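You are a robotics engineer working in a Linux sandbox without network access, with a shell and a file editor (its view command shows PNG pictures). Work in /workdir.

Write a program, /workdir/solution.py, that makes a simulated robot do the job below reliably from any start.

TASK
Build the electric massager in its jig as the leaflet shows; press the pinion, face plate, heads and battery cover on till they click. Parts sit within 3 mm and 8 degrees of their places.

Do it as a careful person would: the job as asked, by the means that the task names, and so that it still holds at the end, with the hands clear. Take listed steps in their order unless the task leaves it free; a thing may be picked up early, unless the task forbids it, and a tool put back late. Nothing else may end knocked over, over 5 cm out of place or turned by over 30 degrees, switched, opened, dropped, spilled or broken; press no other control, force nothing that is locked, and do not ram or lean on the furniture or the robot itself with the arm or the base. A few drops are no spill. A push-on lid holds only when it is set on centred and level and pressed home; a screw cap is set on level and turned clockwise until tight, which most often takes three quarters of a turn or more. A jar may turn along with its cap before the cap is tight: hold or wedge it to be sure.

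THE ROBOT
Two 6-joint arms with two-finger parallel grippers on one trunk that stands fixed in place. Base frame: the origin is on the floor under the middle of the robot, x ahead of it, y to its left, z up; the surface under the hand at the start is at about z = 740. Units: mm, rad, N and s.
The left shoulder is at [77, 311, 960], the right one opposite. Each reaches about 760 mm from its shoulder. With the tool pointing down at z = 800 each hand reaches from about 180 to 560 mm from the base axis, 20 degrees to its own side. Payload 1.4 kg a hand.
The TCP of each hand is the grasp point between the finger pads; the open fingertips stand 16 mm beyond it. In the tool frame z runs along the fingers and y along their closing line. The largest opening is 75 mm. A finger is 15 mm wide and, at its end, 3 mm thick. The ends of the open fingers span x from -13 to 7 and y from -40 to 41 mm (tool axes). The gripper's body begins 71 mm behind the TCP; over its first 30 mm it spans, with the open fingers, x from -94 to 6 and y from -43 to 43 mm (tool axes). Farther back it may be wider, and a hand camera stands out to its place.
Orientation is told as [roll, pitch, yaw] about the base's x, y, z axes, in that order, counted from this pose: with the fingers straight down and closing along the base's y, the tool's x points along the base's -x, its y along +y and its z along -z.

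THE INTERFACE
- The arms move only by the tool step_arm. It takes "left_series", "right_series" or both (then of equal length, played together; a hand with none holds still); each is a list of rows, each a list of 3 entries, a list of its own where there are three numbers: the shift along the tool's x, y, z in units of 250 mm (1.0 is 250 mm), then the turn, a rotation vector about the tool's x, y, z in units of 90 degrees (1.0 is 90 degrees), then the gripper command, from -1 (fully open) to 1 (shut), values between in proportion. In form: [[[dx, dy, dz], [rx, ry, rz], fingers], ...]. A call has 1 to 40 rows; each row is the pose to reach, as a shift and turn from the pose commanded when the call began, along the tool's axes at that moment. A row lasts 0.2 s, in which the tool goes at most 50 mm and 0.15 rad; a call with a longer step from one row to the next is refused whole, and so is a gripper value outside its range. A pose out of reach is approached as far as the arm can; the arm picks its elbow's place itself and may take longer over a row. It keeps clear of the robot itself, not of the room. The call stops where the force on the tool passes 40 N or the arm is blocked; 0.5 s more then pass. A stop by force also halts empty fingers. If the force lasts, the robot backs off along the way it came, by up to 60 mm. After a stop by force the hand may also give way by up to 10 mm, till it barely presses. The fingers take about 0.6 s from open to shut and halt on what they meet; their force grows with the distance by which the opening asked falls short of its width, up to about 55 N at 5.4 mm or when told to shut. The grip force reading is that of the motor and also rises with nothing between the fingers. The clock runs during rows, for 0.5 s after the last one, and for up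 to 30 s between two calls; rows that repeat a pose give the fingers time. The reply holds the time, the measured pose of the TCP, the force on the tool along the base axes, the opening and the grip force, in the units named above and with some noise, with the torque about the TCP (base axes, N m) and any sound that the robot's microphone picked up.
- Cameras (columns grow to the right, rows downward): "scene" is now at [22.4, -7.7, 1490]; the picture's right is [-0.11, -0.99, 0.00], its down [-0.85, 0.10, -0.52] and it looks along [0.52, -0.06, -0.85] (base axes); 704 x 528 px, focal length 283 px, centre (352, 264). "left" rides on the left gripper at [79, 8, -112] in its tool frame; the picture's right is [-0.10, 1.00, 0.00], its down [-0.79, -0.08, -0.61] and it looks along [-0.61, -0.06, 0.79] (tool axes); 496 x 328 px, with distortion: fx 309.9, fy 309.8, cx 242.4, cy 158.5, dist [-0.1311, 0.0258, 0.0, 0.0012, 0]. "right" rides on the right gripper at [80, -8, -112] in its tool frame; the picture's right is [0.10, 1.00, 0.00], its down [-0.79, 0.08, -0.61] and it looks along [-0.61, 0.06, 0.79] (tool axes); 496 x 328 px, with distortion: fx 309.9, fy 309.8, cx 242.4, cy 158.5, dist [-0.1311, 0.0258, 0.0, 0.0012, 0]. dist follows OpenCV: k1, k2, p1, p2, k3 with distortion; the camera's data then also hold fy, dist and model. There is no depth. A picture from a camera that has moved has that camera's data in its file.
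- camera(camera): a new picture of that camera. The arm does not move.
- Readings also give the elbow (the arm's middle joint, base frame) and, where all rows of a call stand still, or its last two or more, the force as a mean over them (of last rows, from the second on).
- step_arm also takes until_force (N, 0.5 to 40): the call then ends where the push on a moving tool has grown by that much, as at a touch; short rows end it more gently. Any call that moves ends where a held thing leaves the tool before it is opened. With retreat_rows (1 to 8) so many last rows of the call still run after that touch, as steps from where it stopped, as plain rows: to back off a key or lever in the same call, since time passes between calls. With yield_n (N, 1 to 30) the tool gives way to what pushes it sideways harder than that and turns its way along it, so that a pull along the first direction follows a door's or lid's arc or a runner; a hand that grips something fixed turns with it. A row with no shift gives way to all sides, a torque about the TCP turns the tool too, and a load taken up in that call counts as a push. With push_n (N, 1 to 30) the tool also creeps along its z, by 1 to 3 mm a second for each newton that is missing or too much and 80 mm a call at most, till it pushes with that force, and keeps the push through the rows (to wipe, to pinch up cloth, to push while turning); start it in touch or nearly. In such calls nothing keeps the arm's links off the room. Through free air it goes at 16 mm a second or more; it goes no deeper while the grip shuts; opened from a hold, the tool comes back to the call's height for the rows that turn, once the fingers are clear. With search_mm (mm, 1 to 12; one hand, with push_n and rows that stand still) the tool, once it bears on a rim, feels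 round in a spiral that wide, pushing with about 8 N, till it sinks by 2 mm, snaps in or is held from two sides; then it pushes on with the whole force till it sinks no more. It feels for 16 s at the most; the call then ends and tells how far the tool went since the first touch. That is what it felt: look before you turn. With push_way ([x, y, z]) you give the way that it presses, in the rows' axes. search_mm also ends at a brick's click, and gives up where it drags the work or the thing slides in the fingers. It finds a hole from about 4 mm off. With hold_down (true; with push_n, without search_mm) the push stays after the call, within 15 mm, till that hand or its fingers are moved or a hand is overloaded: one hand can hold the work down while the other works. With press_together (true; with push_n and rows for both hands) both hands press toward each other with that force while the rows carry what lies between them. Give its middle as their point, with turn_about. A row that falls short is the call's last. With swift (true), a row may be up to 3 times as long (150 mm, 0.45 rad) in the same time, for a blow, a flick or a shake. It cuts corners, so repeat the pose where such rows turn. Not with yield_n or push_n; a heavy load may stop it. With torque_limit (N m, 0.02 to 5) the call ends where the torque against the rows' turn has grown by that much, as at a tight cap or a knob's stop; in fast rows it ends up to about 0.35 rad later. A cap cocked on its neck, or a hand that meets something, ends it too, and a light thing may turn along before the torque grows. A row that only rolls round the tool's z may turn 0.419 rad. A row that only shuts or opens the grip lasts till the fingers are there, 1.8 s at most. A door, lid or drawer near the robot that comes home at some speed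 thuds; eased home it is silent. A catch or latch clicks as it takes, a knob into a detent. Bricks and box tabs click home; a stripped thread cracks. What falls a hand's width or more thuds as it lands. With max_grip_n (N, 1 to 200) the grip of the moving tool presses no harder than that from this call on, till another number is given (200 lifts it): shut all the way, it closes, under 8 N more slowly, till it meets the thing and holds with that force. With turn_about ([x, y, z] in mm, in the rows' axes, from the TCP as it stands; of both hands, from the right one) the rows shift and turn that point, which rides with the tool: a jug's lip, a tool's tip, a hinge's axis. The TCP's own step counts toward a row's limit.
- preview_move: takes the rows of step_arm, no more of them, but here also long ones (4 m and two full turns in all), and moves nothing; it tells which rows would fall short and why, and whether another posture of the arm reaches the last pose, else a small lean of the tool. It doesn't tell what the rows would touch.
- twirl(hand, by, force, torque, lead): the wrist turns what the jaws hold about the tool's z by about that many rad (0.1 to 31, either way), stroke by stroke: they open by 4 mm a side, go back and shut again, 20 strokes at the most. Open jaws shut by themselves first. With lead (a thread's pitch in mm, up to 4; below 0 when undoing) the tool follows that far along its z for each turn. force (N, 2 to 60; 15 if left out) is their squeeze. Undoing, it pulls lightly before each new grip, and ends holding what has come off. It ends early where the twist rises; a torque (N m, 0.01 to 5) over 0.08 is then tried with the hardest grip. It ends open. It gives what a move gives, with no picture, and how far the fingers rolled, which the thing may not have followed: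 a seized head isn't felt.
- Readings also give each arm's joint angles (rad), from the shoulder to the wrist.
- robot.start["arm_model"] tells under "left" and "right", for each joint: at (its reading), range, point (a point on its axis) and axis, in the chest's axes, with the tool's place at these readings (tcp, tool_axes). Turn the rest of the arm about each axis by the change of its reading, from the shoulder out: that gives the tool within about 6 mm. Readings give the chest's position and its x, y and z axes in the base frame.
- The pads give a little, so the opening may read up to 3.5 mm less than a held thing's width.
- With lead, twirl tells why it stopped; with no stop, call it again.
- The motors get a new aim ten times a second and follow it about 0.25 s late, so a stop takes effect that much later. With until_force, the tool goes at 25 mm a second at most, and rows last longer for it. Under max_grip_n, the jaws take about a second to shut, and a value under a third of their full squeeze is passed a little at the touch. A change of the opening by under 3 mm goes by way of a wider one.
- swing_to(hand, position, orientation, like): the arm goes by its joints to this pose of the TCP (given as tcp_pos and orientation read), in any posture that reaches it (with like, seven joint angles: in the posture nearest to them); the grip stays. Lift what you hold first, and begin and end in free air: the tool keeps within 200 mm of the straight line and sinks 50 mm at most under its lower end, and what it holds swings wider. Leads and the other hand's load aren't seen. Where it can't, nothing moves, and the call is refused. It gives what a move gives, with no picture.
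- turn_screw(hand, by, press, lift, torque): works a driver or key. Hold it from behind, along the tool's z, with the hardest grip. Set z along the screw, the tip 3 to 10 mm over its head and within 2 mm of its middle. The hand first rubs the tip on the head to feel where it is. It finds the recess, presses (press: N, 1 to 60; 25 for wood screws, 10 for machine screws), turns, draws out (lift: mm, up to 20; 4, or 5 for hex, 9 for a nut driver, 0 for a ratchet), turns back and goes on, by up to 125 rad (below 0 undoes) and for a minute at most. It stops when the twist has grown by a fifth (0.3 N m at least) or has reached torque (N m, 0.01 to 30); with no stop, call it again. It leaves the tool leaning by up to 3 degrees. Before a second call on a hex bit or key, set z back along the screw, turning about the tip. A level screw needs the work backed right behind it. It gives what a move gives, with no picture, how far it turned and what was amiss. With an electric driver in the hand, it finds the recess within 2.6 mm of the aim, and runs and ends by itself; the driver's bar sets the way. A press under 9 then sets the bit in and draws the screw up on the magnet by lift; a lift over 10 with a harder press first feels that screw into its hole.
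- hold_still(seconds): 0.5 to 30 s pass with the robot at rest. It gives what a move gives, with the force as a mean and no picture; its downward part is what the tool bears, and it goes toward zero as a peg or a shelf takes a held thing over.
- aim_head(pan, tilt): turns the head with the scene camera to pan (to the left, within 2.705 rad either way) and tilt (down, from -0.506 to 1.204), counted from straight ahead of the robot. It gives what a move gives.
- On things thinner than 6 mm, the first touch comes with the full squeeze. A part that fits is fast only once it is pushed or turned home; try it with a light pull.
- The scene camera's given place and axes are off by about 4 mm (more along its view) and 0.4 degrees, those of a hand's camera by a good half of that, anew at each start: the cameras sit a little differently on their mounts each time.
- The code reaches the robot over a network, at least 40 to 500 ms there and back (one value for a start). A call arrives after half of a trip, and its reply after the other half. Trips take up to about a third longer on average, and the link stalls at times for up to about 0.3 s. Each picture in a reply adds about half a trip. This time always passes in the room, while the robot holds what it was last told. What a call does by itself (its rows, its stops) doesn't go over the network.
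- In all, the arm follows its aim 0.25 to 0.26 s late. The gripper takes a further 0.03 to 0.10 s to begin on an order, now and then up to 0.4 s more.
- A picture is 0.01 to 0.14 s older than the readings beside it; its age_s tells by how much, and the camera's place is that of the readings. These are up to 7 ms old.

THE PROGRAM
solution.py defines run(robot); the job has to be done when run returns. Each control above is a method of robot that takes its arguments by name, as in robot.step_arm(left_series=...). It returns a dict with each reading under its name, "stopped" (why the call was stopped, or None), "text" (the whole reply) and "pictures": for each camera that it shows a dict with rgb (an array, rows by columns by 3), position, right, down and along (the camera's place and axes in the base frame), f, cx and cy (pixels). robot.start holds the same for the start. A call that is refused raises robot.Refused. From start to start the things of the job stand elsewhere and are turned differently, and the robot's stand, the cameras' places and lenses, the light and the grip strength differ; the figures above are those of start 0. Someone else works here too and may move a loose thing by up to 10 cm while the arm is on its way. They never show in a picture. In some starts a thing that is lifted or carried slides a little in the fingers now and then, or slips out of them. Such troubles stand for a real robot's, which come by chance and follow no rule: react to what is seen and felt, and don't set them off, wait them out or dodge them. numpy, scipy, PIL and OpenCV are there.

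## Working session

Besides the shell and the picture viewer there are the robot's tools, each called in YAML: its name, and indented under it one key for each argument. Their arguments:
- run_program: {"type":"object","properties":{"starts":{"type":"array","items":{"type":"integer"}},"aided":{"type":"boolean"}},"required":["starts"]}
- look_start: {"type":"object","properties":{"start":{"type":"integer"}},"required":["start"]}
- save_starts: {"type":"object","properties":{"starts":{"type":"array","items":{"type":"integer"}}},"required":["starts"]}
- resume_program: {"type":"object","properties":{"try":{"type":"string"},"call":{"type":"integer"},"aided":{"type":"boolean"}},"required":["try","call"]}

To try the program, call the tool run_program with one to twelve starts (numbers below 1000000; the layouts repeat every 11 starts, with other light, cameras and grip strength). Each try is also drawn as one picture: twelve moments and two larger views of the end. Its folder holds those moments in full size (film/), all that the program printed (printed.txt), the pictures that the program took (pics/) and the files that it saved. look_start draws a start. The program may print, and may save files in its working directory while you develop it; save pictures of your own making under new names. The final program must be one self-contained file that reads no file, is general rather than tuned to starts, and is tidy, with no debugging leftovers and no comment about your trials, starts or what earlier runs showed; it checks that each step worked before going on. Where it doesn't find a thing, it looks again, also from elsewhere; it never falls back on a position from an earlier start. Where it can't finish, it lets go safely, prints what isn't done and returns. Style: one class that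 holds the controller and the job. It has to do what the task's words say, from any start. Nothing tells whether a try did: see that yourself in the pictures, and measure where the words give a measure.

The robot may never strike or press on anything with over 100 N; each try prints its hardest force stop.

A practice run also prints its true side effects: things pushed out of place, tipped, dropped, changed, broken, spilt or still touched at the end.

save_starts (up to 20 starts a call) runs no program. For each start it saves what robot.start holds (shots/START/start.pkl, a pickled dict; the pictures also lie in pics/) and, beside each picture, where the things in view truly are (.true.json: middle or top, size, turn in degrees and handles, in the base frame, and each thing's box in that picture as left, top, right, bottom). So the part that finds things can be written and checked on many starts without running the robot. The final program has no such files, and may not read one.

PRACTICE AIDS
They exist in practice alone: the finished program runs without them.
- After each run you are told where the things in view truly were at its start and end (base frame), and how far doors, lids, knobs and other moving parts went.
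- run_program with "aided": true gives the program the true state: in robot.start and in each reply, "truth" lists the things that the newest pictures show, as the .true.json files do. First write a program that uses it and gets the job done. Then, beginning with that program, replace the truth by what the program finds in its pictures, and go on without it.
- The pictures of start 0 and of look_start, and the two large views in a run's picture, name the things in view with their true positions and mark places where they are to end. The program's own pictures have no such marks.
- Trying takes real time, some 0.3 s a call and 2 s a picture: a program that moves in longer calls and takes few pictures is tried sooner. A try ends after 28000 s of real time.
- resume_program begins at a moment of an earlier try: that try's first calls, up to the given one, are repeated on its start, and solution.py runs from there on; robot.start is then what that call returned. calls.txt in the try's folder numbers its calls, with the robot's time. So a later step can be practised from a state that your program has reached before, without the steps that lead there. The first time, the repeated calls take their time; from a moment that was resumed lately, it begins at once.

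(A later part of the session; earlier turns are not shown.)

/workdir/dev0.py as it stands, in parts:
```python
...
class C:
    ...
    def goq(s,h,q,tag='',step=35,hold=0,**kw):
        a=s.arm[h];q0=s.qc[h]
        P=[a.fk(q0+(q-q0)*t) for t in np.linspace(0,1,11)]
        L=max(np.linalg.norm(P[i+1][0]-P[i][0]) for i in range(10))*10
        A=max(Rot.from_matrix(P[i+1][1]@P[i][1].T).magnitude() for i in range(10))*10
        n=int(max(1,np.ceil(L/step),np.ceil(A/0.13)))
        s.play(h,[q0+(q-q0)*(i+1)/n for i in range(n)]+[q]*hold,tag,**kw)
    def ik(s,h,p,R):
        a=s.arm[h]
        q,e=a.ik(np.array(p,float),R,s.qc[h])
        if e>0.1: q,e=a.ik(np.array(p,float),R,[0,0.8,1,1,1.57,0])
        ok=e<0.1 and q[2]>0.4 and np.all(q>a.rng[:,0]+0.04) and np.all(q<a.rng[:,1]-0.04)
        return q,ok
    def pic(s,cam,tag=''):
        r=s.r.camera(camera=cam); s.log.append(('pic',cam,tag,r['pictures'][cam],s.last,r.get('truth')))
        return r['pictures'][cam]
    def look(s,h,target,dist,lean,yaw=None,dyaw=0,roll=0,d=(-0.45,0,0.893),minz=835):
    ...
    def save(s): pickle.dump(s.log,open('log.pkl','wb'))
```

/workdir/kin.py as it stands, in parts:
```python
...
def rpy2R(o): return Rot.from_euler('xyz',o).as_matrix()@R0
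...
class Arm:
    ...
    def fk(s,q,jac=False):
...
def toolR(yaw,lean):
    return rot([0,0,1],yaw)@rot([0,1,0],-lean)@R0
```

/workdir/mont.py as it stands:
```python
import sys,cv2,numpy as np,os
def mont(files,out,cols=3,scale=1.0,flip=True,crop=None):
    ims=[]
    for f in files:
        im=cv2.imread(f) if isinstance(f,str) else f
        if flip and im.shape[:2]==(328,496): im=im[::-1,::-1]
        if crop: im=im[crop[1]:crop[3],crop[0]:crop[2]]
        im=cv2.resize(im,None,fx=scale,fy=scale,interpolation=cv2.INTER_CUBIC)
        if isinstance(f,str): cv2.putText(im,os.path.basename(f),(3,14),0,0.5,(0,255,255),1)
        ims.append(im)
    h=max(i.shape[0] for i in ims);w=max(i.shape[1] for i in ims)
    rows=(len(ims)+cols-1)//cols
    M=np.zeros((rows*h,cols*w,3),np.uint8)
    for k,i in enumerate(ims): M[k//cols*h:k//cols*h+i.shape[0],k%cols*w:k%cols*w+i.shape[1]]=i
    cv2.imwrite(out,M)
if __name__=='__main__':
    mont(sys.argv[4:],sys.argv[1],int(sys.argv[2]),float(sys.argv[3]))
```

View /workdir/v/m.png

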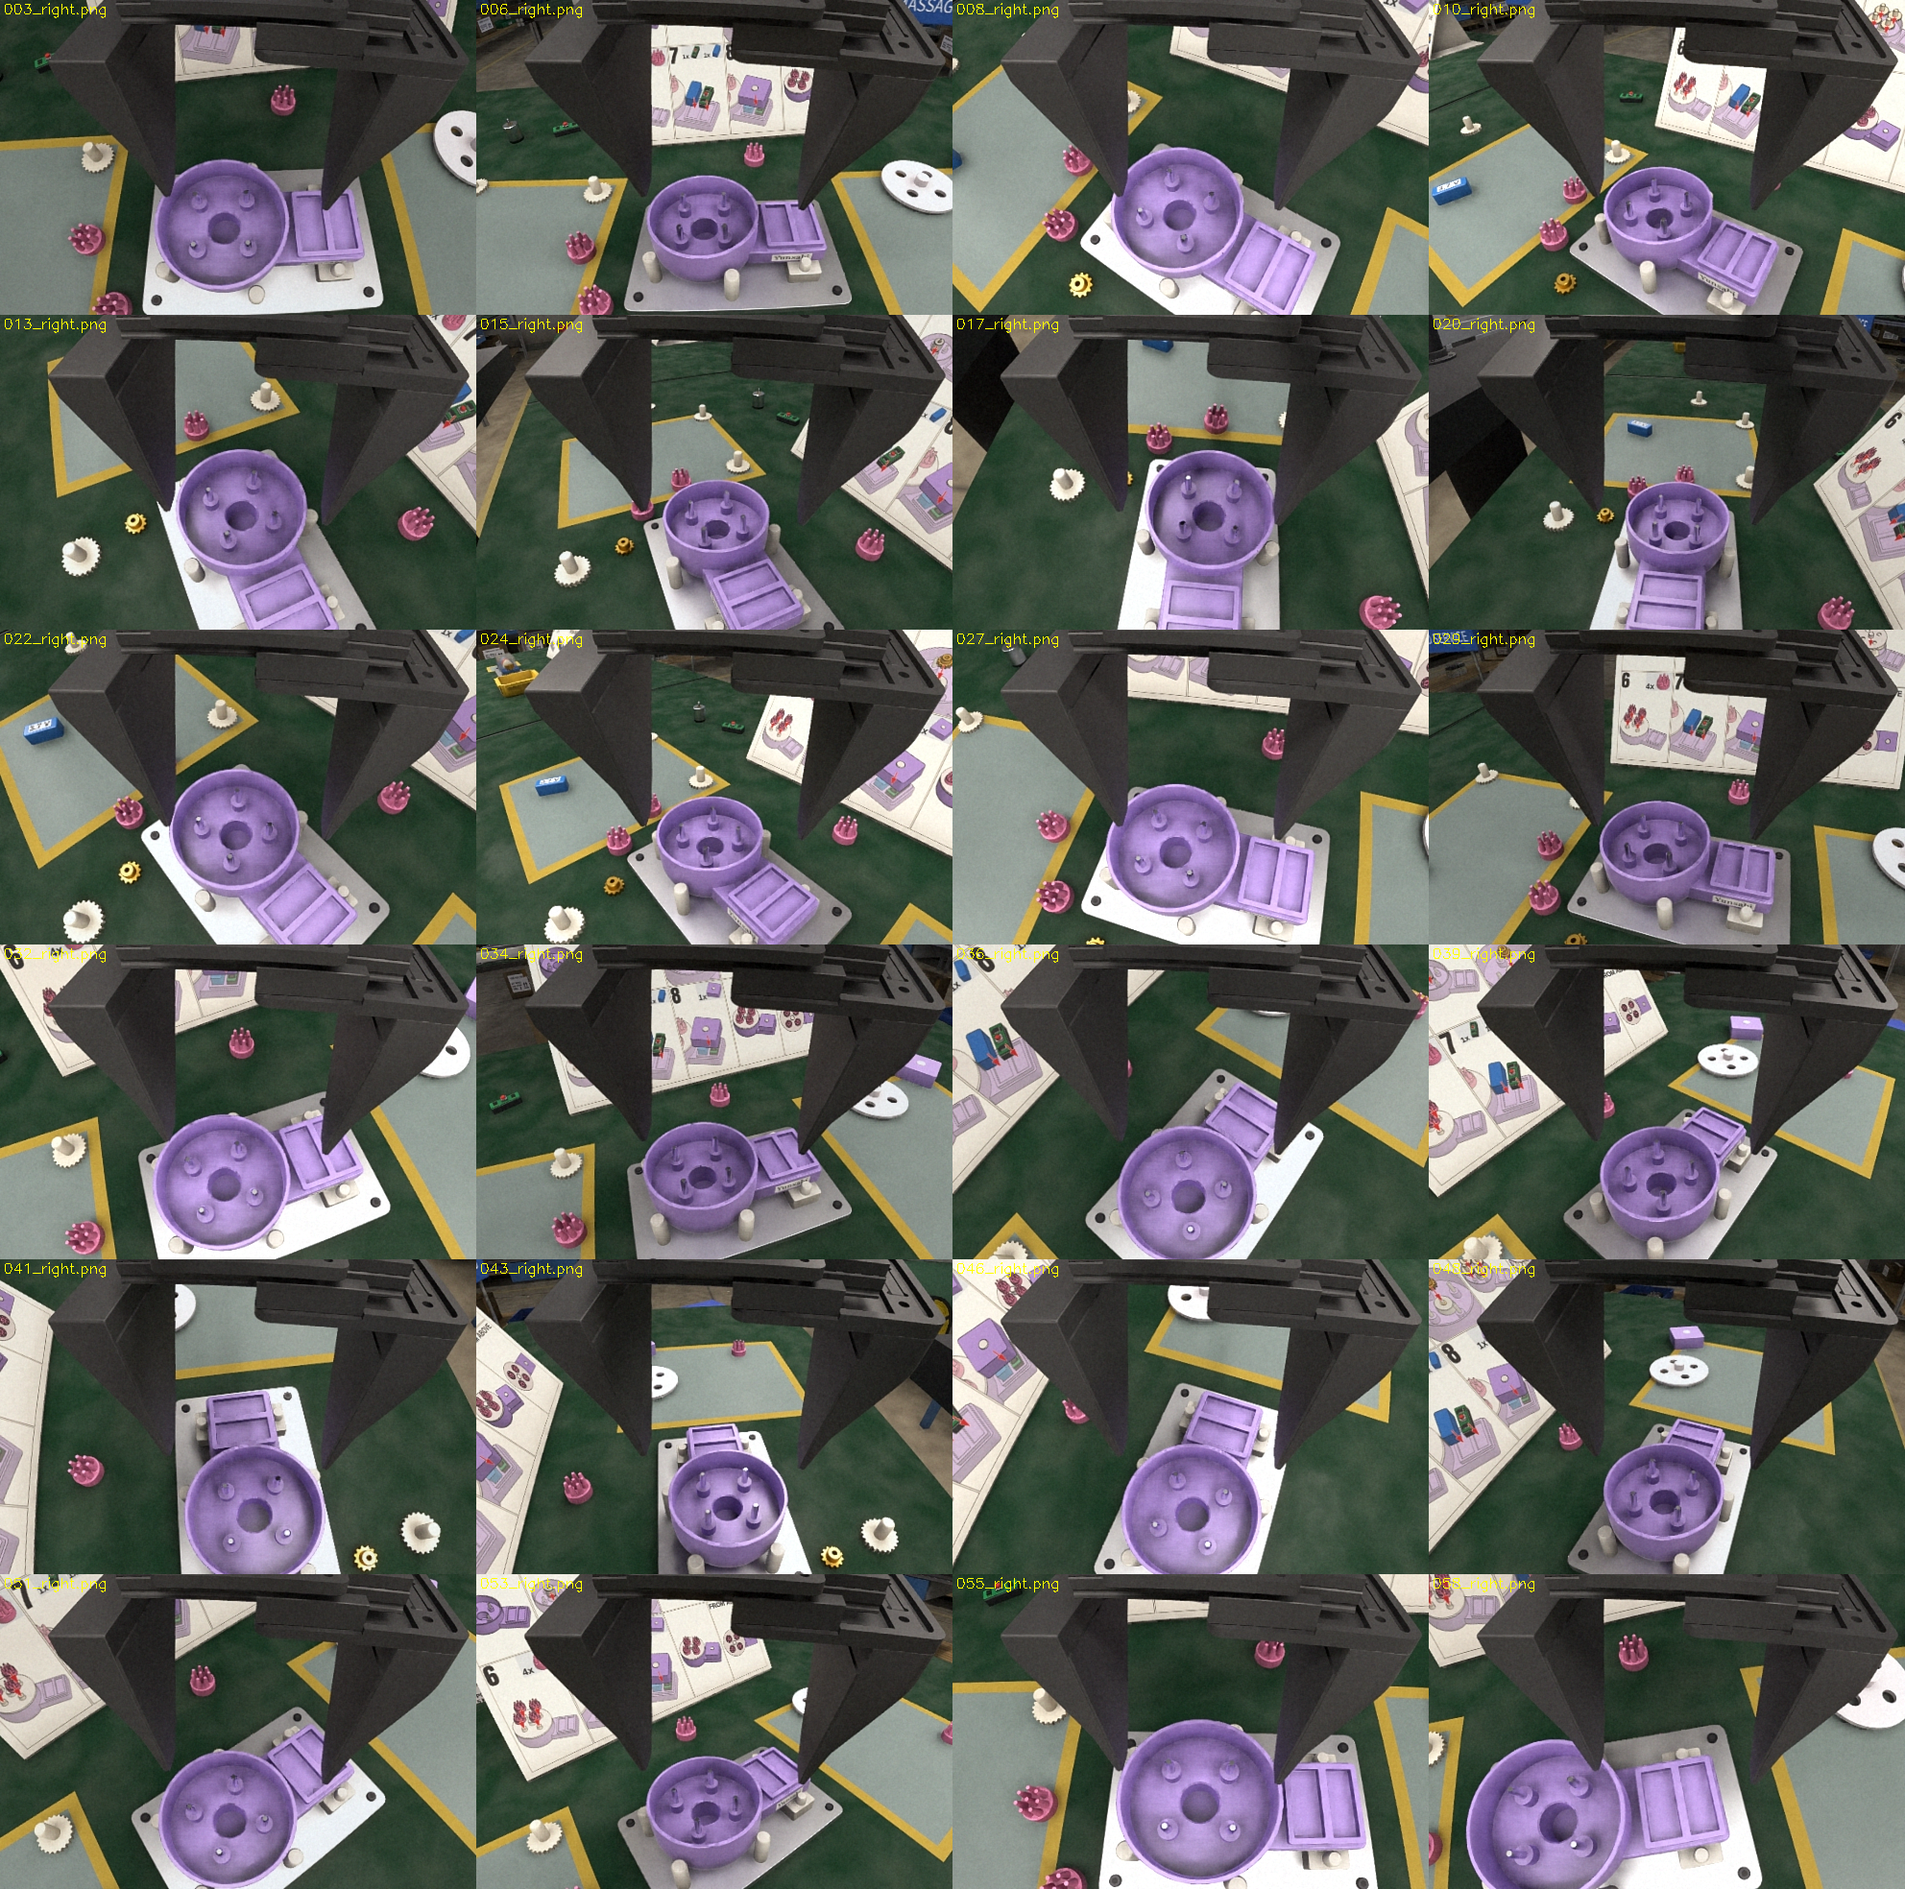

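```bash
cd /workdir
python3 -c "
from mont import *
P='runs/004_start4/pics/'
a=cv2.imread(P+'055_right.png')[::-1,::-1][130:328,130:450]
b=cv2.imread(P+'006_right.png')[::-1,::-1][160:328,130:400]
c=cv2.imread('runs/003_start0/pics/006_right.png')[::-1,::-1][100:285,100:400]
d=cv2.imread(P+'020_right.png')[::-1,::-1][160:328,130:400]
mont([cv2.resize(i,None,fx=900/i.shape[1],fy=900/i.shape[1],interpolation=cv2.INTER_CUBIC) for i in (a,b,c,d)],'v/m.png',2)
"
```

```text
(no output)
```

View /workdir/v/m.png

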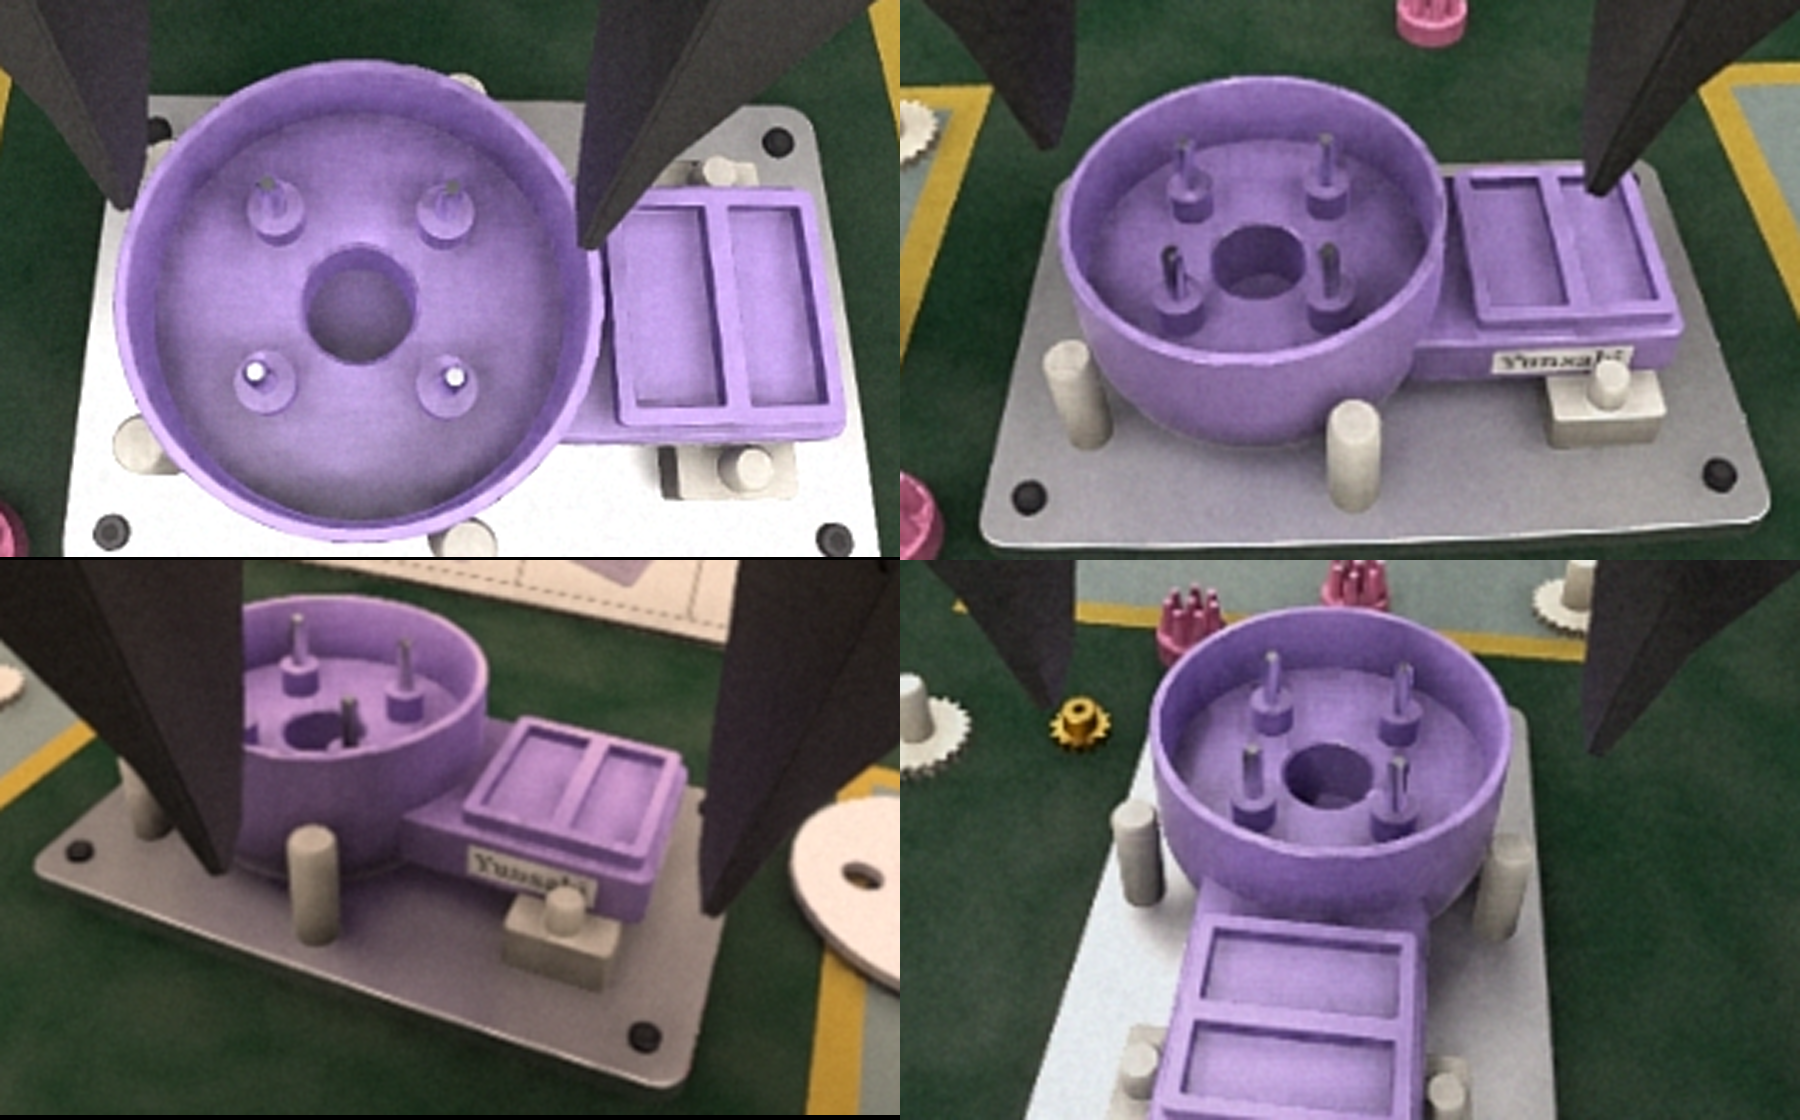

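```bash
cd /workdir; cat > ba0.py <<'EOF'
import json,numpy as np
from scipy.optimize import least_squares
from scipy.spatial.transform import Rotation as Rot
np.set_printoptions(precision=2,suppress=True,linewidth=170)
V={'a':('runs/004_start4/pics/055_right.json',130,130,2.8125,0,0,(440,-285.5)),'b':('runs/004_start4/pics/006_right.json',130,160,900/270,900,0,(440,-285.5)),
'c':('runs/003_start0/pics/006_right.json',100,100,3.,0,560,(540,14.5)),'d':('runs/004_start4/pics/020_right.json',130,160,900/270,900,560,(440,-285.5))}
obs={'a':dict(S1=(111,532),S2=(835,540),S3=(778,142),S4=(158,130),Pnl=(256,371),Pnr=(456,377),Pfl=(267,183),Pfr=(452,186),O=(360,303),Fnl=(618,423),Fnr=(842,425),Ffr=(809,194),Bnl=(636,404),Bnr=(724,405),Bfr=(706,206),Wnl=(748,405),Wnr=(828,406),Wfr=(799,207),Wfl=(728,206),Tnl=(140,444),Tnr=(468,542),Un=(752,467)),
'b':dict(S1=(1029,497),S2=(1720,474),Pnl=(1171,249),Pnr=(1330,248),Pfl=(1184,144),Pfr=(1326,138),O=(1258,262),Fnl=(1480,320),Fnr=(1676,314),Ffl=(1455,171),Ffr=(1632,168),Tnl=(1067,358),Tnr=(1353,420),Un=(1612,374)),
'c':dict(S1=(79,851),S2=(645,1036),Pfl=(296,617),Pfr=(404,641),Pnr=(348,701),Fnl=(463,812),Fnr=(646,856),Ffr=(681,750),Ffl=(521,717),Tnr=(312,836),Un=(566,896)),
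'd':dict(Pnl=(1271,656),Pfl=(1404,668),Pnr=(1252,749),Pfr=(1398,760),O=(1328,775),Fnl=(1202,916),Ffl=(1416,932),Tnr=(1133,813),Tfr=(1508,852),Un=(1138,1070),Uf=(1447,1088))}
P0=dict(sx=52,sy1=57,sy2=-112,sz=10,p=17,pz=63,oz=40,fx=25,fy1=-53,fy2=-103,fz=42,bx=21.5,by1=-56,by2=-76,wy1=-81,wy2=-99,t=37,tz=40,ux=33,uy=-88,uz=30)
def pts(g):
    d={}
    for n,s in (('n',-1),('f',1)):
        for l,u in (('l',1),('r',-1)):
            d['P'+n+l]=(s*g['p'],u*g['p'],g['pz']);d['T'+n+l]=(s*g['t'],u*g['t'],g['tz'])
            k='1' if l=='l' else '2'
            d['F'+n+l]=(s*g['fx'],g['fy'+k],g['fz']);d['B'+n+l]=(s*g['bx'],g['by'+k],g['fz']);d['W'+n+l]=(s*g['bx'],g['wy'+k],g['fz'])
        d['U'+n]=(s*g['ux'],g['uy'],g['uz'])
    d['O']=(0,0,g['oz']);d['S1']=(-g['sx'],g['sy1'],g['sz']);d['S2']=(-g['sx'],g['sy2'],g['sz']);d['S3']=(g['sx'],g['sy2'],g['sz']);d['S4']=(g['sx'],g['sy1'],g['sz'])
    return d
def proj(c,R,p,X):
    x=(X-p)@R;u=x[:,:2]/x[:,2:];r2=(u**2).sum(1,keepdims=True);k=c['dist']
    d=u*(1+k[0]*r2+k[1]*r2**2)
    d=d+np.c_[k[3]*(r2[:,0]+2*u[:,0]**2),2*k[3]*u[:,0]*u[:,1]]
    return d*[c['f'],c['fy']]+[c['cx'],c['cy']]
cams={k:json.load(open(v[0])) for k,v in V.items()}
keys=list(P0)
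def res(x):
    g=dict(zip(keys,x[:len(keys)]));D=pts(g);r=[]
    for i,(k,v) in enumerate(V.items()):
        c=cams[k];R=np.array([c['right'],c['down'],c['along']]).T;p=np.array(c['position'])-[*v[6],740]
        d=x[len(keys)+6*i:][:6];R=Rot.from_rotvec(d[3:]/100).as_matrix()@R;p=p+d[:3]
        X=np.array([D[n] for n in obs[k]],float);m=np.array(list(obs[k].values()),float)
        m=(m-[v[4],v[5]]+.5)/v[3]-.5+[v[1],v[2]];m=[495,327]-m
        r.append((proj(c,R,p,X)-m).ravel())
    r.append([(g['fy2']+102.5)*5,(g['sz']-10)*5])
    return np.concatenate(r)
s=least_squares(res,np.r_[list(P0.values()),np.zeros(24)],loss='soft_l1')
print({k:round(v,1) for k,v in zip(keys,s.x.tolist())});print(s.x[len(keys):].reshape(4,6));print(np.std(s.fun))
EOF
python3 ba0.py
```

```text
{'sx': 51.0, 'sy1': 57.0, 'sy2': -113.7, 'sz': 10.0, 'p': 18.5, 'pz': 62.8, 'oz': 37.2, 'fx': 24.9, 'fy1': -54.3, 'fy2': -102.5, 'fz': 42.5, 'bx': 21.7, 'by1': -58.1, 'by2': -77.2, 'wy1': -82.3, 'wy2': -99.6, 't': 40.3, 'tz': 52.5, 'ux': 33.3, 'uy': -86.4, 'uz': 30.9}
[[  1.03   4.54   2.     1.76  -0.53  -9.66]
 [ -1.77   2.85   2.83   6.57   0.22  -7.27]
 [  5.22  -6.81   4.51  -2.06   5.27  -0.54]
 [ -9.91 -15.64 -14.62   8.23   3.84  -9.69]]
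5.34674175774569
```

```bash
cd /workdir; cat >> ba0.py <<'EOF'
i=0
for k in V:
    for n in obs[k]:
        if np.abs(s.fun[i:i+2]).max()>1.2: print(k,n,s.fun[i:i+2])
        i+=2
EOF
python3 ba0.py | tail -20
```

```text
{'sx': 51.0, 'sy1': 57.0, 'sy2': -113.7, 'sz': 10.0, 'p': 18.5, 'pz': 62.8, 'oz': 37.2, 'fx': 24.9, 'fy1': -54.3, 'fy2': -102.5, 'fz': 42.5, 'bx': 21.7, 'by1': -58.1, 'by2': -77.2, 'wy1': -82.3, 'wy2': -99.6, 't': 40.3, 'tz': 52.5, 'ux': 33.3, 'uy': -86.4, 'uz': 30.9}
[[  1.03   4.54   2.     1.76  -0.53  -9.66]
 [ -1.77   2.85   2.83   6.57   0.22  -7.27]
 [  5.22  -6.81   4.51  -2.06   5.27  -0.54]
 [ -9.91 -15.64 -14.62   8.23   3.84  -9.69]]
5.34674175774569
a Fnr [-0.3   1.61]
a Tnl [ -0.11 -15.15]
a Tnr [-34.16  14.39]
b Tnr [-22.47  20.16]
c Tnr [-24.68  11.97]
d Tnr [-3.6  -6.15]
d Tfr [ 5.94 -2.43]
d Un [0.01 2.49]
```

```bash
cd /workdir; sed -i "s/t=37,tz=40/t1x=37,t1y=37,t2x=45,t2y=25,tz=40/; s/d\['T'+n+l\]=(s\*g\['t'\],u\*g\['t'\],g\['tz'\])/d['T'+n+l]=(s*g['t1x'],g['t1y'],g['tz']) if l=='l' else (s*g['t2x'],-g['t2y'],g['tz'])/" ba0.py; python3 ba0.py
```

```text
{'sx': 51.0, 'sy1': 56.9, 'sy2': -113.8, 'sz': 10.0, 'p': 18.4, 'pz': 63.5, 'oz': 37.5, 'fx': 25.1, 'fy1': -54.0, 'fy2': -102.5, 'fz': 42.9, 'bx': 21.7, 'by1': -57.9, 'by2': -77.0, 'wy1': -82.2, 'wy2': -99.5, 't1x': 31.7, 't1y': 44.6, 't2x': 48.6, 't2y': 23.0, 'tz': 40.3, 'ux': 33.8, 'uy': -86.2, 'uz': 31.3}
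[[  1.35   5.71   2.1    1.28  -0.46  -9.98]
 [ -2.61   6.27   2.49   5.71  -0.24  -8.11]
 [  1.01  -5.42   1.68  -2.41   3.26  -1.04]
 [-16.41 -11.43  -4.21   4.88   0.73 -10.3 ]]
0.5155914737101777
a Fnr [-0.53  1.55]
d Un [-0.28  2.95]
d Uf [-0.2 -1.3]
```

```bash
cd /workdir; cat > solution.py <<'EOF'
import sys; sys.path.insert(0,'/workdir')
from dev0 import *
def run(robot):
    c=C(robot)
    def up(h):
        p,R=c.arm[h].fk(c.qc[h]); 
        for dz in (70,50,30):
            q,ok=c.ik(h,p+[0,0,dz],R)
            if ok: c.goq(h,q); return
    def views(h,name,t,specs):
        for lean,dy,dist,d in specs:
            n=len(c.log)
            c.look(h,t,dist,lean,dyaw=dy,d=(-np.sin(d),0,np.cos(d)),minz=790)
            if len(c.log)>n: c.log[-1]=c.log[-1][:2]+((name,t),)+c.log[-1][3:]
        up(h)
    near=[(0,0,170,.35),(15,0,150,.35),(30,0,130,.35),(38,0,135,.35),(15,0.7,150,.35),(-10,0.7,175,.35),(-15,0,175,.35),(15,-0.7,150,.35)]
    far=[(20,0,160,.35),(30,0,135,.35),(38,0,130,.3),(30,.4,140,.35),(10,0,170,.3),(30,-.4,140,.35)]
    views('left','switch',[430,409,749],near)
    views('left','gear',[503,389,750],near)
    views('left','battery',[462,242,749],near)
    views('left','pinion',[632,309,746],far)
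    views('left','motor',[628,167,765],[(a,b,d+25,e) for a,b,d,e in far])
    q,ok=c.ik('left',[400,200,900],toolR(0,.2));c.goq('left',q)
    q,ok=c.ik('right',[330,-240,880],toolR(0,0));c.goq('right',q)
    views('right','head',[354,-263,752],near)
    views('right','cover',[413,-169,755],[(a,b,d+15,e) for a,b,d,e in near])
    views('right','plate',[581,-172,749],[(a,b,d+15,e) for a,b,d,e in far])
    # look at each other
    for gl,pl,yl,pr,yr,lr in [(-1,[380,80,900],0,[380,-110,900],1.5,0.5),(1,[380,80,900],0,[380,-110,900],1.5,0.7),(-1,[380,80,900],-0.8,[400,-90,900],1.3,0.7),(0.5,[380,80,900],-1.5,[400,-70,900],1.5,0.7),(1,[380,80,900],0.6,[380,-130,900],1.5,0.8)]:
        q,ok=c.ik('right',pr,toolR(yr,lr)); print(ok,q)
        q2,ok2=c.ik('left',pl,toolR(yl,0.1)); print(ok2,q2)
        if ok and ok2:
            c.g['left']=gl
            c.goq('right',q);c.goq('left',q2,hold=4);c.pic('right','other');c.pic('left','other')
    q,ok=c.ik('left',[350,300,900],toolR(0,.2));c.goq('left',q)
    h='right'
    for g in (-1,-.3,.3,.7,1):
        c.g['left']=g;c.goq('left',q,hold=5);c.pic('left',('gap',g))
    R=toolR(0.55,0.45); p=np.array([540,14,860.])
    q0,ok=c.ik(h,p,R);print(ok,q0)
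    c.goq(h,q0,'arrive')
    for k in range(4):
        c.last=robot.hold_still(seconds=0.5+2*k);c.log.append(('move',h,'hold',c.qc[h].copy(),c.last))
    for rep in range(4):
        c.goq(h,q0-[.03,.03,-.03,-.03,.03,.03],'back'); c.goq(h,q0,'appr fast',step=50)
    for rep in range(4):
        c.goq(h,q0-[.03,.03,-.03,-.03,.03,.03],'back'); c.goq(h,q0,'appr slow',step=3)
    for j in (1,3,4):
        for k in range(14):
            q=c.qc[h].copy();q[j]+=0.002*(-1 if j==3 else 1);c.goq(h,q,('ramp',j))
    c.save()
EOF
```

```text
(no output)
```

run_program:
  starts: [0]

```text
start 0: the program ran to its end; ended at 192 s after 152 calls; force stops 0; side effects: none; picture: runs/005_start0/film.png
truly, at the start (base frame, mm): small motor middle [628.0, 167.0, 760.0], turned -177.0 degrees; nylon gear middle [495.0, 313.0, 753.0], turned 103.0 degrees; nylon gear middle [556.0, 179.0, 753.0], turned 162.0 degrees; nylon gear middle [383.0, 51.0, 753.0], turned 90.0 degrees; nylon gear middle [503.0, 389.0, 753.0], turned -75.0 degrees; battery pack middle [462.0, 242.0, 749.0], turned 163.0 degrees; switch module middle [430.0, 409.0, 749.0], turned 44.0 degrees; brass pinion middle [632.0, 309.0, 746.0], turned -24.0 degrees; face plate middle [581.0, -172.0, 749.0], turned -36.0 degrees; massage head middle [330.0, -326.0, 752.0], turned 51.0 degrees; massage head middle [354.0, -263.0, 752.0], turned 100.0 degrees; massage head middle [602.0, -304.0, 752.0], turned -68.0 degrees; battery cover middle [413.0, -169.0, 751.0], turned -2.0 degrees; massager housing middle [540.0, -14.0, 775.0], turned -90.0 degrees
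truly, at the end (base frame, mm): small motor middle [628.0, 167.0, 760.0], turned -177.0 degrees; nylon gear middle [495.0, 313.0, 753.0], turned 103.0 degrees; nylon gear middle [556.0, 179.0, 753.0], turned 162.0 degrees; nylon gear middle [383.0, 51.0, 753.0], turned 90.0 degrees; nylon gear middle [503.0, 389.0, 753.0], turned -75.0 degrees; battery pack middle [462.0, 242.0, 749.0], turned 163.0 degrees; switch module middle [430.0, 409.0, 749.0], turned 44.0 degrees; brass pinion middle [632.0, 309.0, 746.0], turned -24.0 degrees; face plate middle [581.0, -172.0, 749.0], turned -36.0 degrees; battery cover middle [413.0, -169.0, 751.0], turned -2.0 degrees; massager housing middle [540.0, -14.0, 775.0], turned -90.0 degrees; leaflet middle [819.0, -26.0, 873.0], turned -90.0 degrees
e-05]
skip [632. 309. 746.] 140 30 -0.4 [648.24119592 302.43256461 778.64519687] [-0.03549339  1.18710612  0.81815624  0.65123557  1.36562053 -0.36862735]
skip [628. 167. 765.] 185 20 0 [622.12274809 168.37618751 828.55210296] [2.29835276e-01 1.26688151e+00 4.34910000e-01 1.08674748e+00
 1.57076871e+00 2.20383361e-05]
skip [628. 167. 765.] 195 10 0 [636.41325563 165.02999472 841.96027778] [2.29845213e-01 1.36965243e+00 2.00000000e-01 1.35252731e+00
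 1.57079573e+00 3.45463244e-05]
skip [ 354. -263.  752.] 150 15 0 [ 373.47401489 -260.5491886   787.18480365] [1.25201022e-01 3.68277229e-01 2.21259701e+00 2.99132588e-01
 1.57081698e+00 9.24800751e-06]
skip [ 354. -263.  752.] 130 30 0 [ 378.98811832 -259.85523681  778.22447957] [ 1.25198033e-01  2.79626612e-01  2.48266933e+00 -1.44088827e-01
  1.57081037e+00  8.77783377e-06]
skip [ 354. -263.  752.] 135 38 0 [ 370.91424858 -260.87133606  784.12000485] [ 1.25194997e-01  2.02308092e-01  2.65234012e+00 -3.76067003e-01
  1.57080570e+00  8.27359875e-06]
skip [ 354. -263.  752.] 150 15 0.7 [ 367.31569209 -248.58001122  787.18480365] [ 0.16458827  0.36444614  2.21338607  0.3554971   1.4113363  -0.64389737]
skip [ 354. -263.  752.] 150 15 -0.7 [ 370.47340419 -273.67102088  787.18480365] [0.08577087 0.36453619 2.21322735 0.35551072 1.73030441 0.64386583]
skip [ 581. -172.  749.] 150 30 0 [ 590.56781142 -169.64936687  788.06591416] [2.40926696e-01 9.33481234e-01 1.28042946e+00 4.04292896e-01
 1.57081580e+00 1.81814912e-05]
skip [ 581. -172.  749.] 185 10 0 [ 593.82856201 -168.84826116  817.06521542] [2.40928000e-01 1.45486959e+00 9.01563657e-02 1.41449157e+00
 1.57082004e+00 1.70237858e-05]
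True [ 0.43906067  0.27093539  1.84543171  0.76492954  1.13909045 -1.0035429 ]
True [0.56456233 0.5415847  1.43910253 1.07645104 1.62426879 0.56248876]
True [ 0.35481541  0.21633905  1.96981731  0.62104545  0.94379372 -1.03584566]
True [0.56456233 0.5415847  1.43910253 1.07645104 1.62426879 0.56248876]
True [ 0.40976078  0.23406983  1.96685743  0.45358383  1.04640766 -0.75704787]
True [ 0.61493061  0.55386774  1.42040006  1.06913915  1.55245644 -0.18398243]
True [ 0.43759568  0.32557271  1.83391152  0.59329088  0.97312289 -0.94121998]
True [ 0.65454269  0.52645135  1.46201656  1.08677818  1.49604264 -0.84278778]
True [ 0.2541873   0.19082748  2.03431169  0.59913604  0.8233298  -1.1204601 ]
True [0.53844626 0.50590142 1.49291935 1.10091122 1.66161032 1.13674204]
True [0.5810918  1.11619341 0.61702213 0.95873935 1.5843315  0.02800158]
```

```bash
cd /workdir; python3 -c "
from kin import *
from mont import *
import pickle
np.set_printoptions(precision=1,suppress=True,linewidth=170)
log=pickle.load(open('runs/005_start0/log.pkl','rb'))
a=Arm(log[0][1]['arm_model']['right'])
ims=[];oth=[]
for e in log:
    if e[0]=='move' and e[2]:
        _,h,tag,qc,r=e
        q=np.array(r['right_joint angles'])[[0,1,3,4,5,6]]
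        p=np.array(r['right_tcp_pos']);R=rpy2R(r['right_orientation'])
        print(tag,'dq',(q-qc)*1000,'dp',p-a.fk(qc)[0],'F',r['right_contact_force'])
    if e[0]=='pic' and isinstance(e[2],tuple) and e[2][0]!='gap':
        c=e[3];X=np.array([c['right'],c['down'],c['along']])@(np.array(e[2][1])-c['position'])
        u=int(495-(c['cx']+c['f']*X[0]/X[2]));v=int(327-(c['cy']+c['f']*X[1]/X[2]))
        im=cv2.copyMakeBorder(c['rgb'][::-1,::-1,::-1],100,100,100,100,0)
        s=90 if e[2][0] in('cover','plate') else 60
        ims.append(cv2.resize(im[v+100-s:v+100+s,u+100-s:u+100+s],(280,280),interpolation=cv2.INTER_CUBIC))
    if e[0]=='pic' and e[2]=='other' and e[1]=='right': oth.append(e[3]['rgb'][...,::-1])
mont(ims,'v/m.png',7)
mont(oth,'v/o.png',3,1.3)
"
```

```text
arrive dq [ -3.1 -22.2  29.  -17.7  -4.3  -7. ] dp [ 1.  -1.6  3.9] F [-7.7, -5.1, -1.5]
hold dq [ -3.1 -20.2  20.  -14.7  -4.3  -7. ] dp [ 1.8 -1.1  5.4] F [-4.4, -3.1, -0.2]
hold dq [ -3.1 -20.2  20.  -14.7  -4.3  -7. ] dp [ 1.8 -0.8  5.4] F [-2.9, -3.2, -1.0]
hold dq [ -3.1 -18.2  18.  -14.7  -4.3  -7. ] dp [ 1.8 -0.6  5.4] F [-4.5, -2.7, 0.6]
hold dq [ -3.1 -18.2  17.  -14.7  -4.3  -7. ] dp [ 1.9 -0.1  5.3] F [-2.8, -2.3, -0.6]
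back dq [ 7.9  7.8  6.  -7.7  2.7  7. ] dp [-2.3  3.1 -5.8] F [3.8, 2.2, -0.6]
appr fast dq [ -7.1 -15.2   4.    3.3  -3.3  -5. ] dp [ 1.8 -3.8  6.4] F [5.2, 3.1, 1.8]
back dq [ 7.9 -0.2 23.   1.3  4.7  5. ] dp [-6.4  0.7 -6.4] F [-7.3, -4.1, -0.9]
appr fast dq [ -7.1 -23.2  20.    4.3  -3.3  -7. ] dp [-0.6 -5.5  6.1] F [-3.2, -3.5, -1.3]
back dq [  8.9   6.8  14.  -12.7   2.7   4. ] dp [-3.1  3.4 -7. ] F [-1.8, -0.7, -0.7]
appr fast dq [ -5.1 -18.2  20.    1.3  -1.3  -4. ] dp [-1.  -3.5  4.1] F [-5.4, -3.7, -0.5]
back dq [ 10.9   9.8  21.  -16.7   9.7   9. ] dp [ -4.5   3.1 -11.7] F [5.9, 3.4, -0.4]
appr fast dq [ -5.1 -20.2  18.   -5.7  -4.3  -4. ] dp [ 0.3 -2.2  5.5] F [2.8, 1.6, 0.9]
back dq [  8.9   0.8  34.  -14.7   4.7   7. ] dp [-5.9  1.8 -9.7] F [-4.4, -2.9, -1.1]
appr slow dq [ -7.1  -9.2  -3.    8.3  -8.3 -11. ] dp [ 1.  -2.3  5.8] F [-3.4, -3.5, -0.2]
back dq [ 7.9  4.8 13.  -4.7  4.7  4. ] dp [-4.2  1.6 -6.9] F [6.4, 4.3, 0.6]
appr slow dq [ -5.1  -8.2 -11.   11.3 -10.3  -7. ] dp [ 1.3 -1.3  7.6] F [-4.3, -3.4, -0.8]
back dq [ 7.9 18.8  4.   2.3  2.7  4. ] dp [ -4.8   1.4 -11.3] F [6.5, 4.2, 0.7]
appr slow dq [ -3.1  -4.2  -3.    1.3  -6.3 -11. ] dp [ 0.9 -0.8  3.1] F [-4.5, -2.8, -0.5]
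back dq [  8.9  18.8  14.  -12.7   2.7   9. ] dp [ -4.3   3.1 -13.5] F [5.5, 3.6, 0.3]
appr slow dq [ -3.1  -6.2 -11.   10.3  -4.3  -4. ] dp [ 1.4 -0.9  6.6] F [0.5, -0.3, 1.1]
('ramp', 1) dq [-3.1 -6.2  1.   3.3 -4.3 -4. ] dp [ 0.5 -1.1  3.7] F [3.6, 1.6, 0.4]
('ramp', 1) dq [-3.1 -8.2 11.  -5.7 -4.3 -4. ] dp [ 0.1 -1.3  1. ] F [1.7, 1.8, 1.0]
('ramp', 1) dq [ -3.1 -10.2  10.   -2.7  -6.3  -4. ] dp [ 0.  -1.   2.9] F [-4.0, -3.5, -0.2]
('ramp', 1) dq [ -3.1 -12.2   8.   -2.7  -4.3  -4. ] dp [ 0.4 -0.6  4.1] F [-0.6, -1.6, 0.4]
('ramp', 1) dq [ -2.1 -12.2   8.   -2.7  -3.3  -4. ] dp [ 0.7 -0.5  5.3] F [0.2, -0.3, 0.0]
('ramp', 1) dq [ -2.1 -13.2  10.   -2.7  -3.3  -4. ] dp [ 0.3 -0.9  4.2] F [-6.7, -4.9, -0.6]
('ramp', 1) dq [ -2.1 -13.2   3.    1.3  -3.3  -4. ] dp [ 0.6 -0.6  5.9] F [-1.5, -0.8, 1.3]
('ramp', 1) dq [ -2.1 -13.2   1.    1.3  -3.3  -4. ] dp [ 1.  -0.2  7.1] F [-1.1, -1.0, 0.1]
('ramp', 1) dq [ -2.1 -15.2  15.   -7.7  -3.3  -4. ] dp [ 0.5 -0.3  4.1] F [1.4, 0.6, 1.1]
('ramp', 1) dq [ -2.1 -10.2   3.    3.3  -3.3  -4. ] dp [-0.5 -0.4  4.9] F [-6.1, -4.8, -0.6]
('ramp', 1) dq [ -2.1 -12.2   1.    3.3  -3.3  -4. ] dp [ 0.2 -0.3  6.2] F [-2.9, -1.2, -1.0]
('ramp', 1) dq [ -2.1 -13.2  -1.    1.3  -3.3  -4. ] dp [1.4 0.3 7. ] F [1.0, 0.1, 1.0]
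('ramp', 1) dq [ -2.1 -13.2  10.   -3.7  -3.3  -4. ] dp [0.5 0.  4.6] F [1.7, 1.3, 0.4]
('ramp', 1) dq [ -3.1 -15.2  36.  -14.7  -3.3  -4. ] dp [-2.  -2.7 -2.2] F [-7.6, -4.5, -0.9]
('ramp', 3) dq [ -2.1 -15.2  18.   -7.7  -3.3  -4. ] dp [-0.4 -0.4  3.6] F [-4.5, -2.5, 0.1]
('ramp', 3) dq [-3.1 -8.2 -6.   3.3 -3.3 -4. ] dp [ 1.6 -0.4  5.6] F [-7.3, -5.4, -1.0]
('ramp', 3) dq [ -2.1   0.8 -22.   14.3  -3.3  -4. ] dp [1.6 0.3 5.9] F [-5.7, -4.5, 0.1]
('ramp', 3) dq [ -2.1   0.8 -22.   16.3  -3.3  -4. ] dp [1.1 0.3 6. ] F [-3.8, -2.5, -0.4]
('ramp', 3) dq [-2.1  3.8 -4.   0.3 -4.3 -4. ] dp [ 0.4 -0.2 -1.3] F [-1.2, 0.1, 0.1]
('ramp', 3) dq [-2.1  3.8 -3.   2.3 -3.3 -4. ] dp [-0.1 -0.6 -1.5] F [2.6, 1.8, 0.7]
('ramp', 3) dq [-2.1  2.8 -3.   4.3 -3.3 -4. ] dp [-0.6 -0.6 -0.5] F [-3.6, -2.6, -1.3]
('ramp', 3) dq [ -0.1   3.8 -11.    1.3  -1.3  -4. ] dp [1.4 1.  1.6] F [5.3, 3.0, 0.4]
('ramp', 3) dq [-2.1  2.8 -3.   3.3 -3.3 -4. ] dp [ 0.1 -1.1 -0.7] F [2.3, 2.1, 0.1]
('ramp', 3) dq [-2.1  3.8 -3.   5.3 -3.3 -4. ] dp [-0.7 -0.9 -1.2] F [-0.8, -0.9, -0.6]
('ramp', 3) dq [ -2.1   2.8 -11.   11.3  -1.3  -4. ] dp [-0.  -0.3  1.8] F [3.7, 1.9, 0.4]
('ramp', 3) dq [-0.1  2.8 -6.   9.3 -3.3 -4. ] dp [-0.7 -0.7  0.1] F [-2.0, -2.1, -0.3]
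('ramp', 3) dq [-0.1  2.8 -6.  11.3 -3.3 -4. ] dp [-1.1 -0.8  0.1] F [-4.2, -2.5, -0.4]
('ramp', 3) dq [ -0.1   3.8 -10.    8.3   0.7  -4. ] dp [-0.2 -0.2  0.5] F [0.3, -0.5, 0.4]
('ramp', 4) dq [ -3.1   2.8 -10.    6.3  -3.3  -4. ] dp [ 0.5 -1.   0.8] F [4.3, 3.1, 0.7]
('ramp', 4) dq [-2.1  3.8 -6.   4.3 -5.3 -4. ] dp [-0.6 -0.  -0.6] F [1.6, 1.3, 0.0]
('ramp', 4) dq [-0.1  2.8 -6.   3.3 -3.3 -4. ] dp [-0.   0.6 -0.2] F [5.9, 3.1, 1.1]
('ramp', 4) dq [-0.1  3.8 -1.  -0.7 -5.3 -4. ] dp [-0.7  0.1 -2.8] F [2.8, 2.7, 0.4]
('ramp', 4) dq [-2.1  3.8  1.  -0.7 -9.3 -4. ] dp [-0.8  0.1 -2.6] F [3.4, 1.9, 0.4]
('ramp', 4) dq [-2.1  3.8  1.  -0.7 -6.3 -2. ] dp [-1.3  0.1 -2.7] F [2.2, 0.9, -0.2]
('ramp', 4) dq [ -2.1   3.8   1.   -0.7 -10.3  -2. ] dp [-1.5  0.4 -2.7] F [1.5, 0.8, 0.0]
('ramp', 4) dq [ -2.1   3.8   1.   -0.7 -10.3  -2. ] dp [-1.7  0.7 -2.7] F [1.8, 1.3, -0.1]
('ramp', 4) dq [-0.1  2.8 -8.   8.3 -3.3 -2. ] dp [-0.6  0.1  0.8] F [-2.9, -1.7, -0.9]
('ramp', 4) dq [ -0.1   0.8 -13.   10.3  -5.3  -2. ] dp [-0.1  1.   2.7] F [-3.9, -2.3, 0.2]
('ramp', 4) dq [ -0.1   0.8 -13.   10.3  -7.3  -2. ] dp [-0.2  1.3  2.8] F [-3.1, -2.1, 0.5]
('ramp', 4) dq [ -0.1   0.8 -13.   10.3  -9.3  -2. ] dp [-0.4  1.7  2.8] F [-4.1, -2.1, -0.1]
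('ramp', 4) dq [ -0.1   0.8 -15.   10.3 -11.3  -2. ] dp [-0.5  2.   2.8] F [-3.4, -1.7, -1.3]
('ramp', 4) dq [ -0.1   2.8 -22.   15.3  -8.3  -2. ] dp [0.4 1.4 4.5] F [-6.5, -4.5, 0.0]
```

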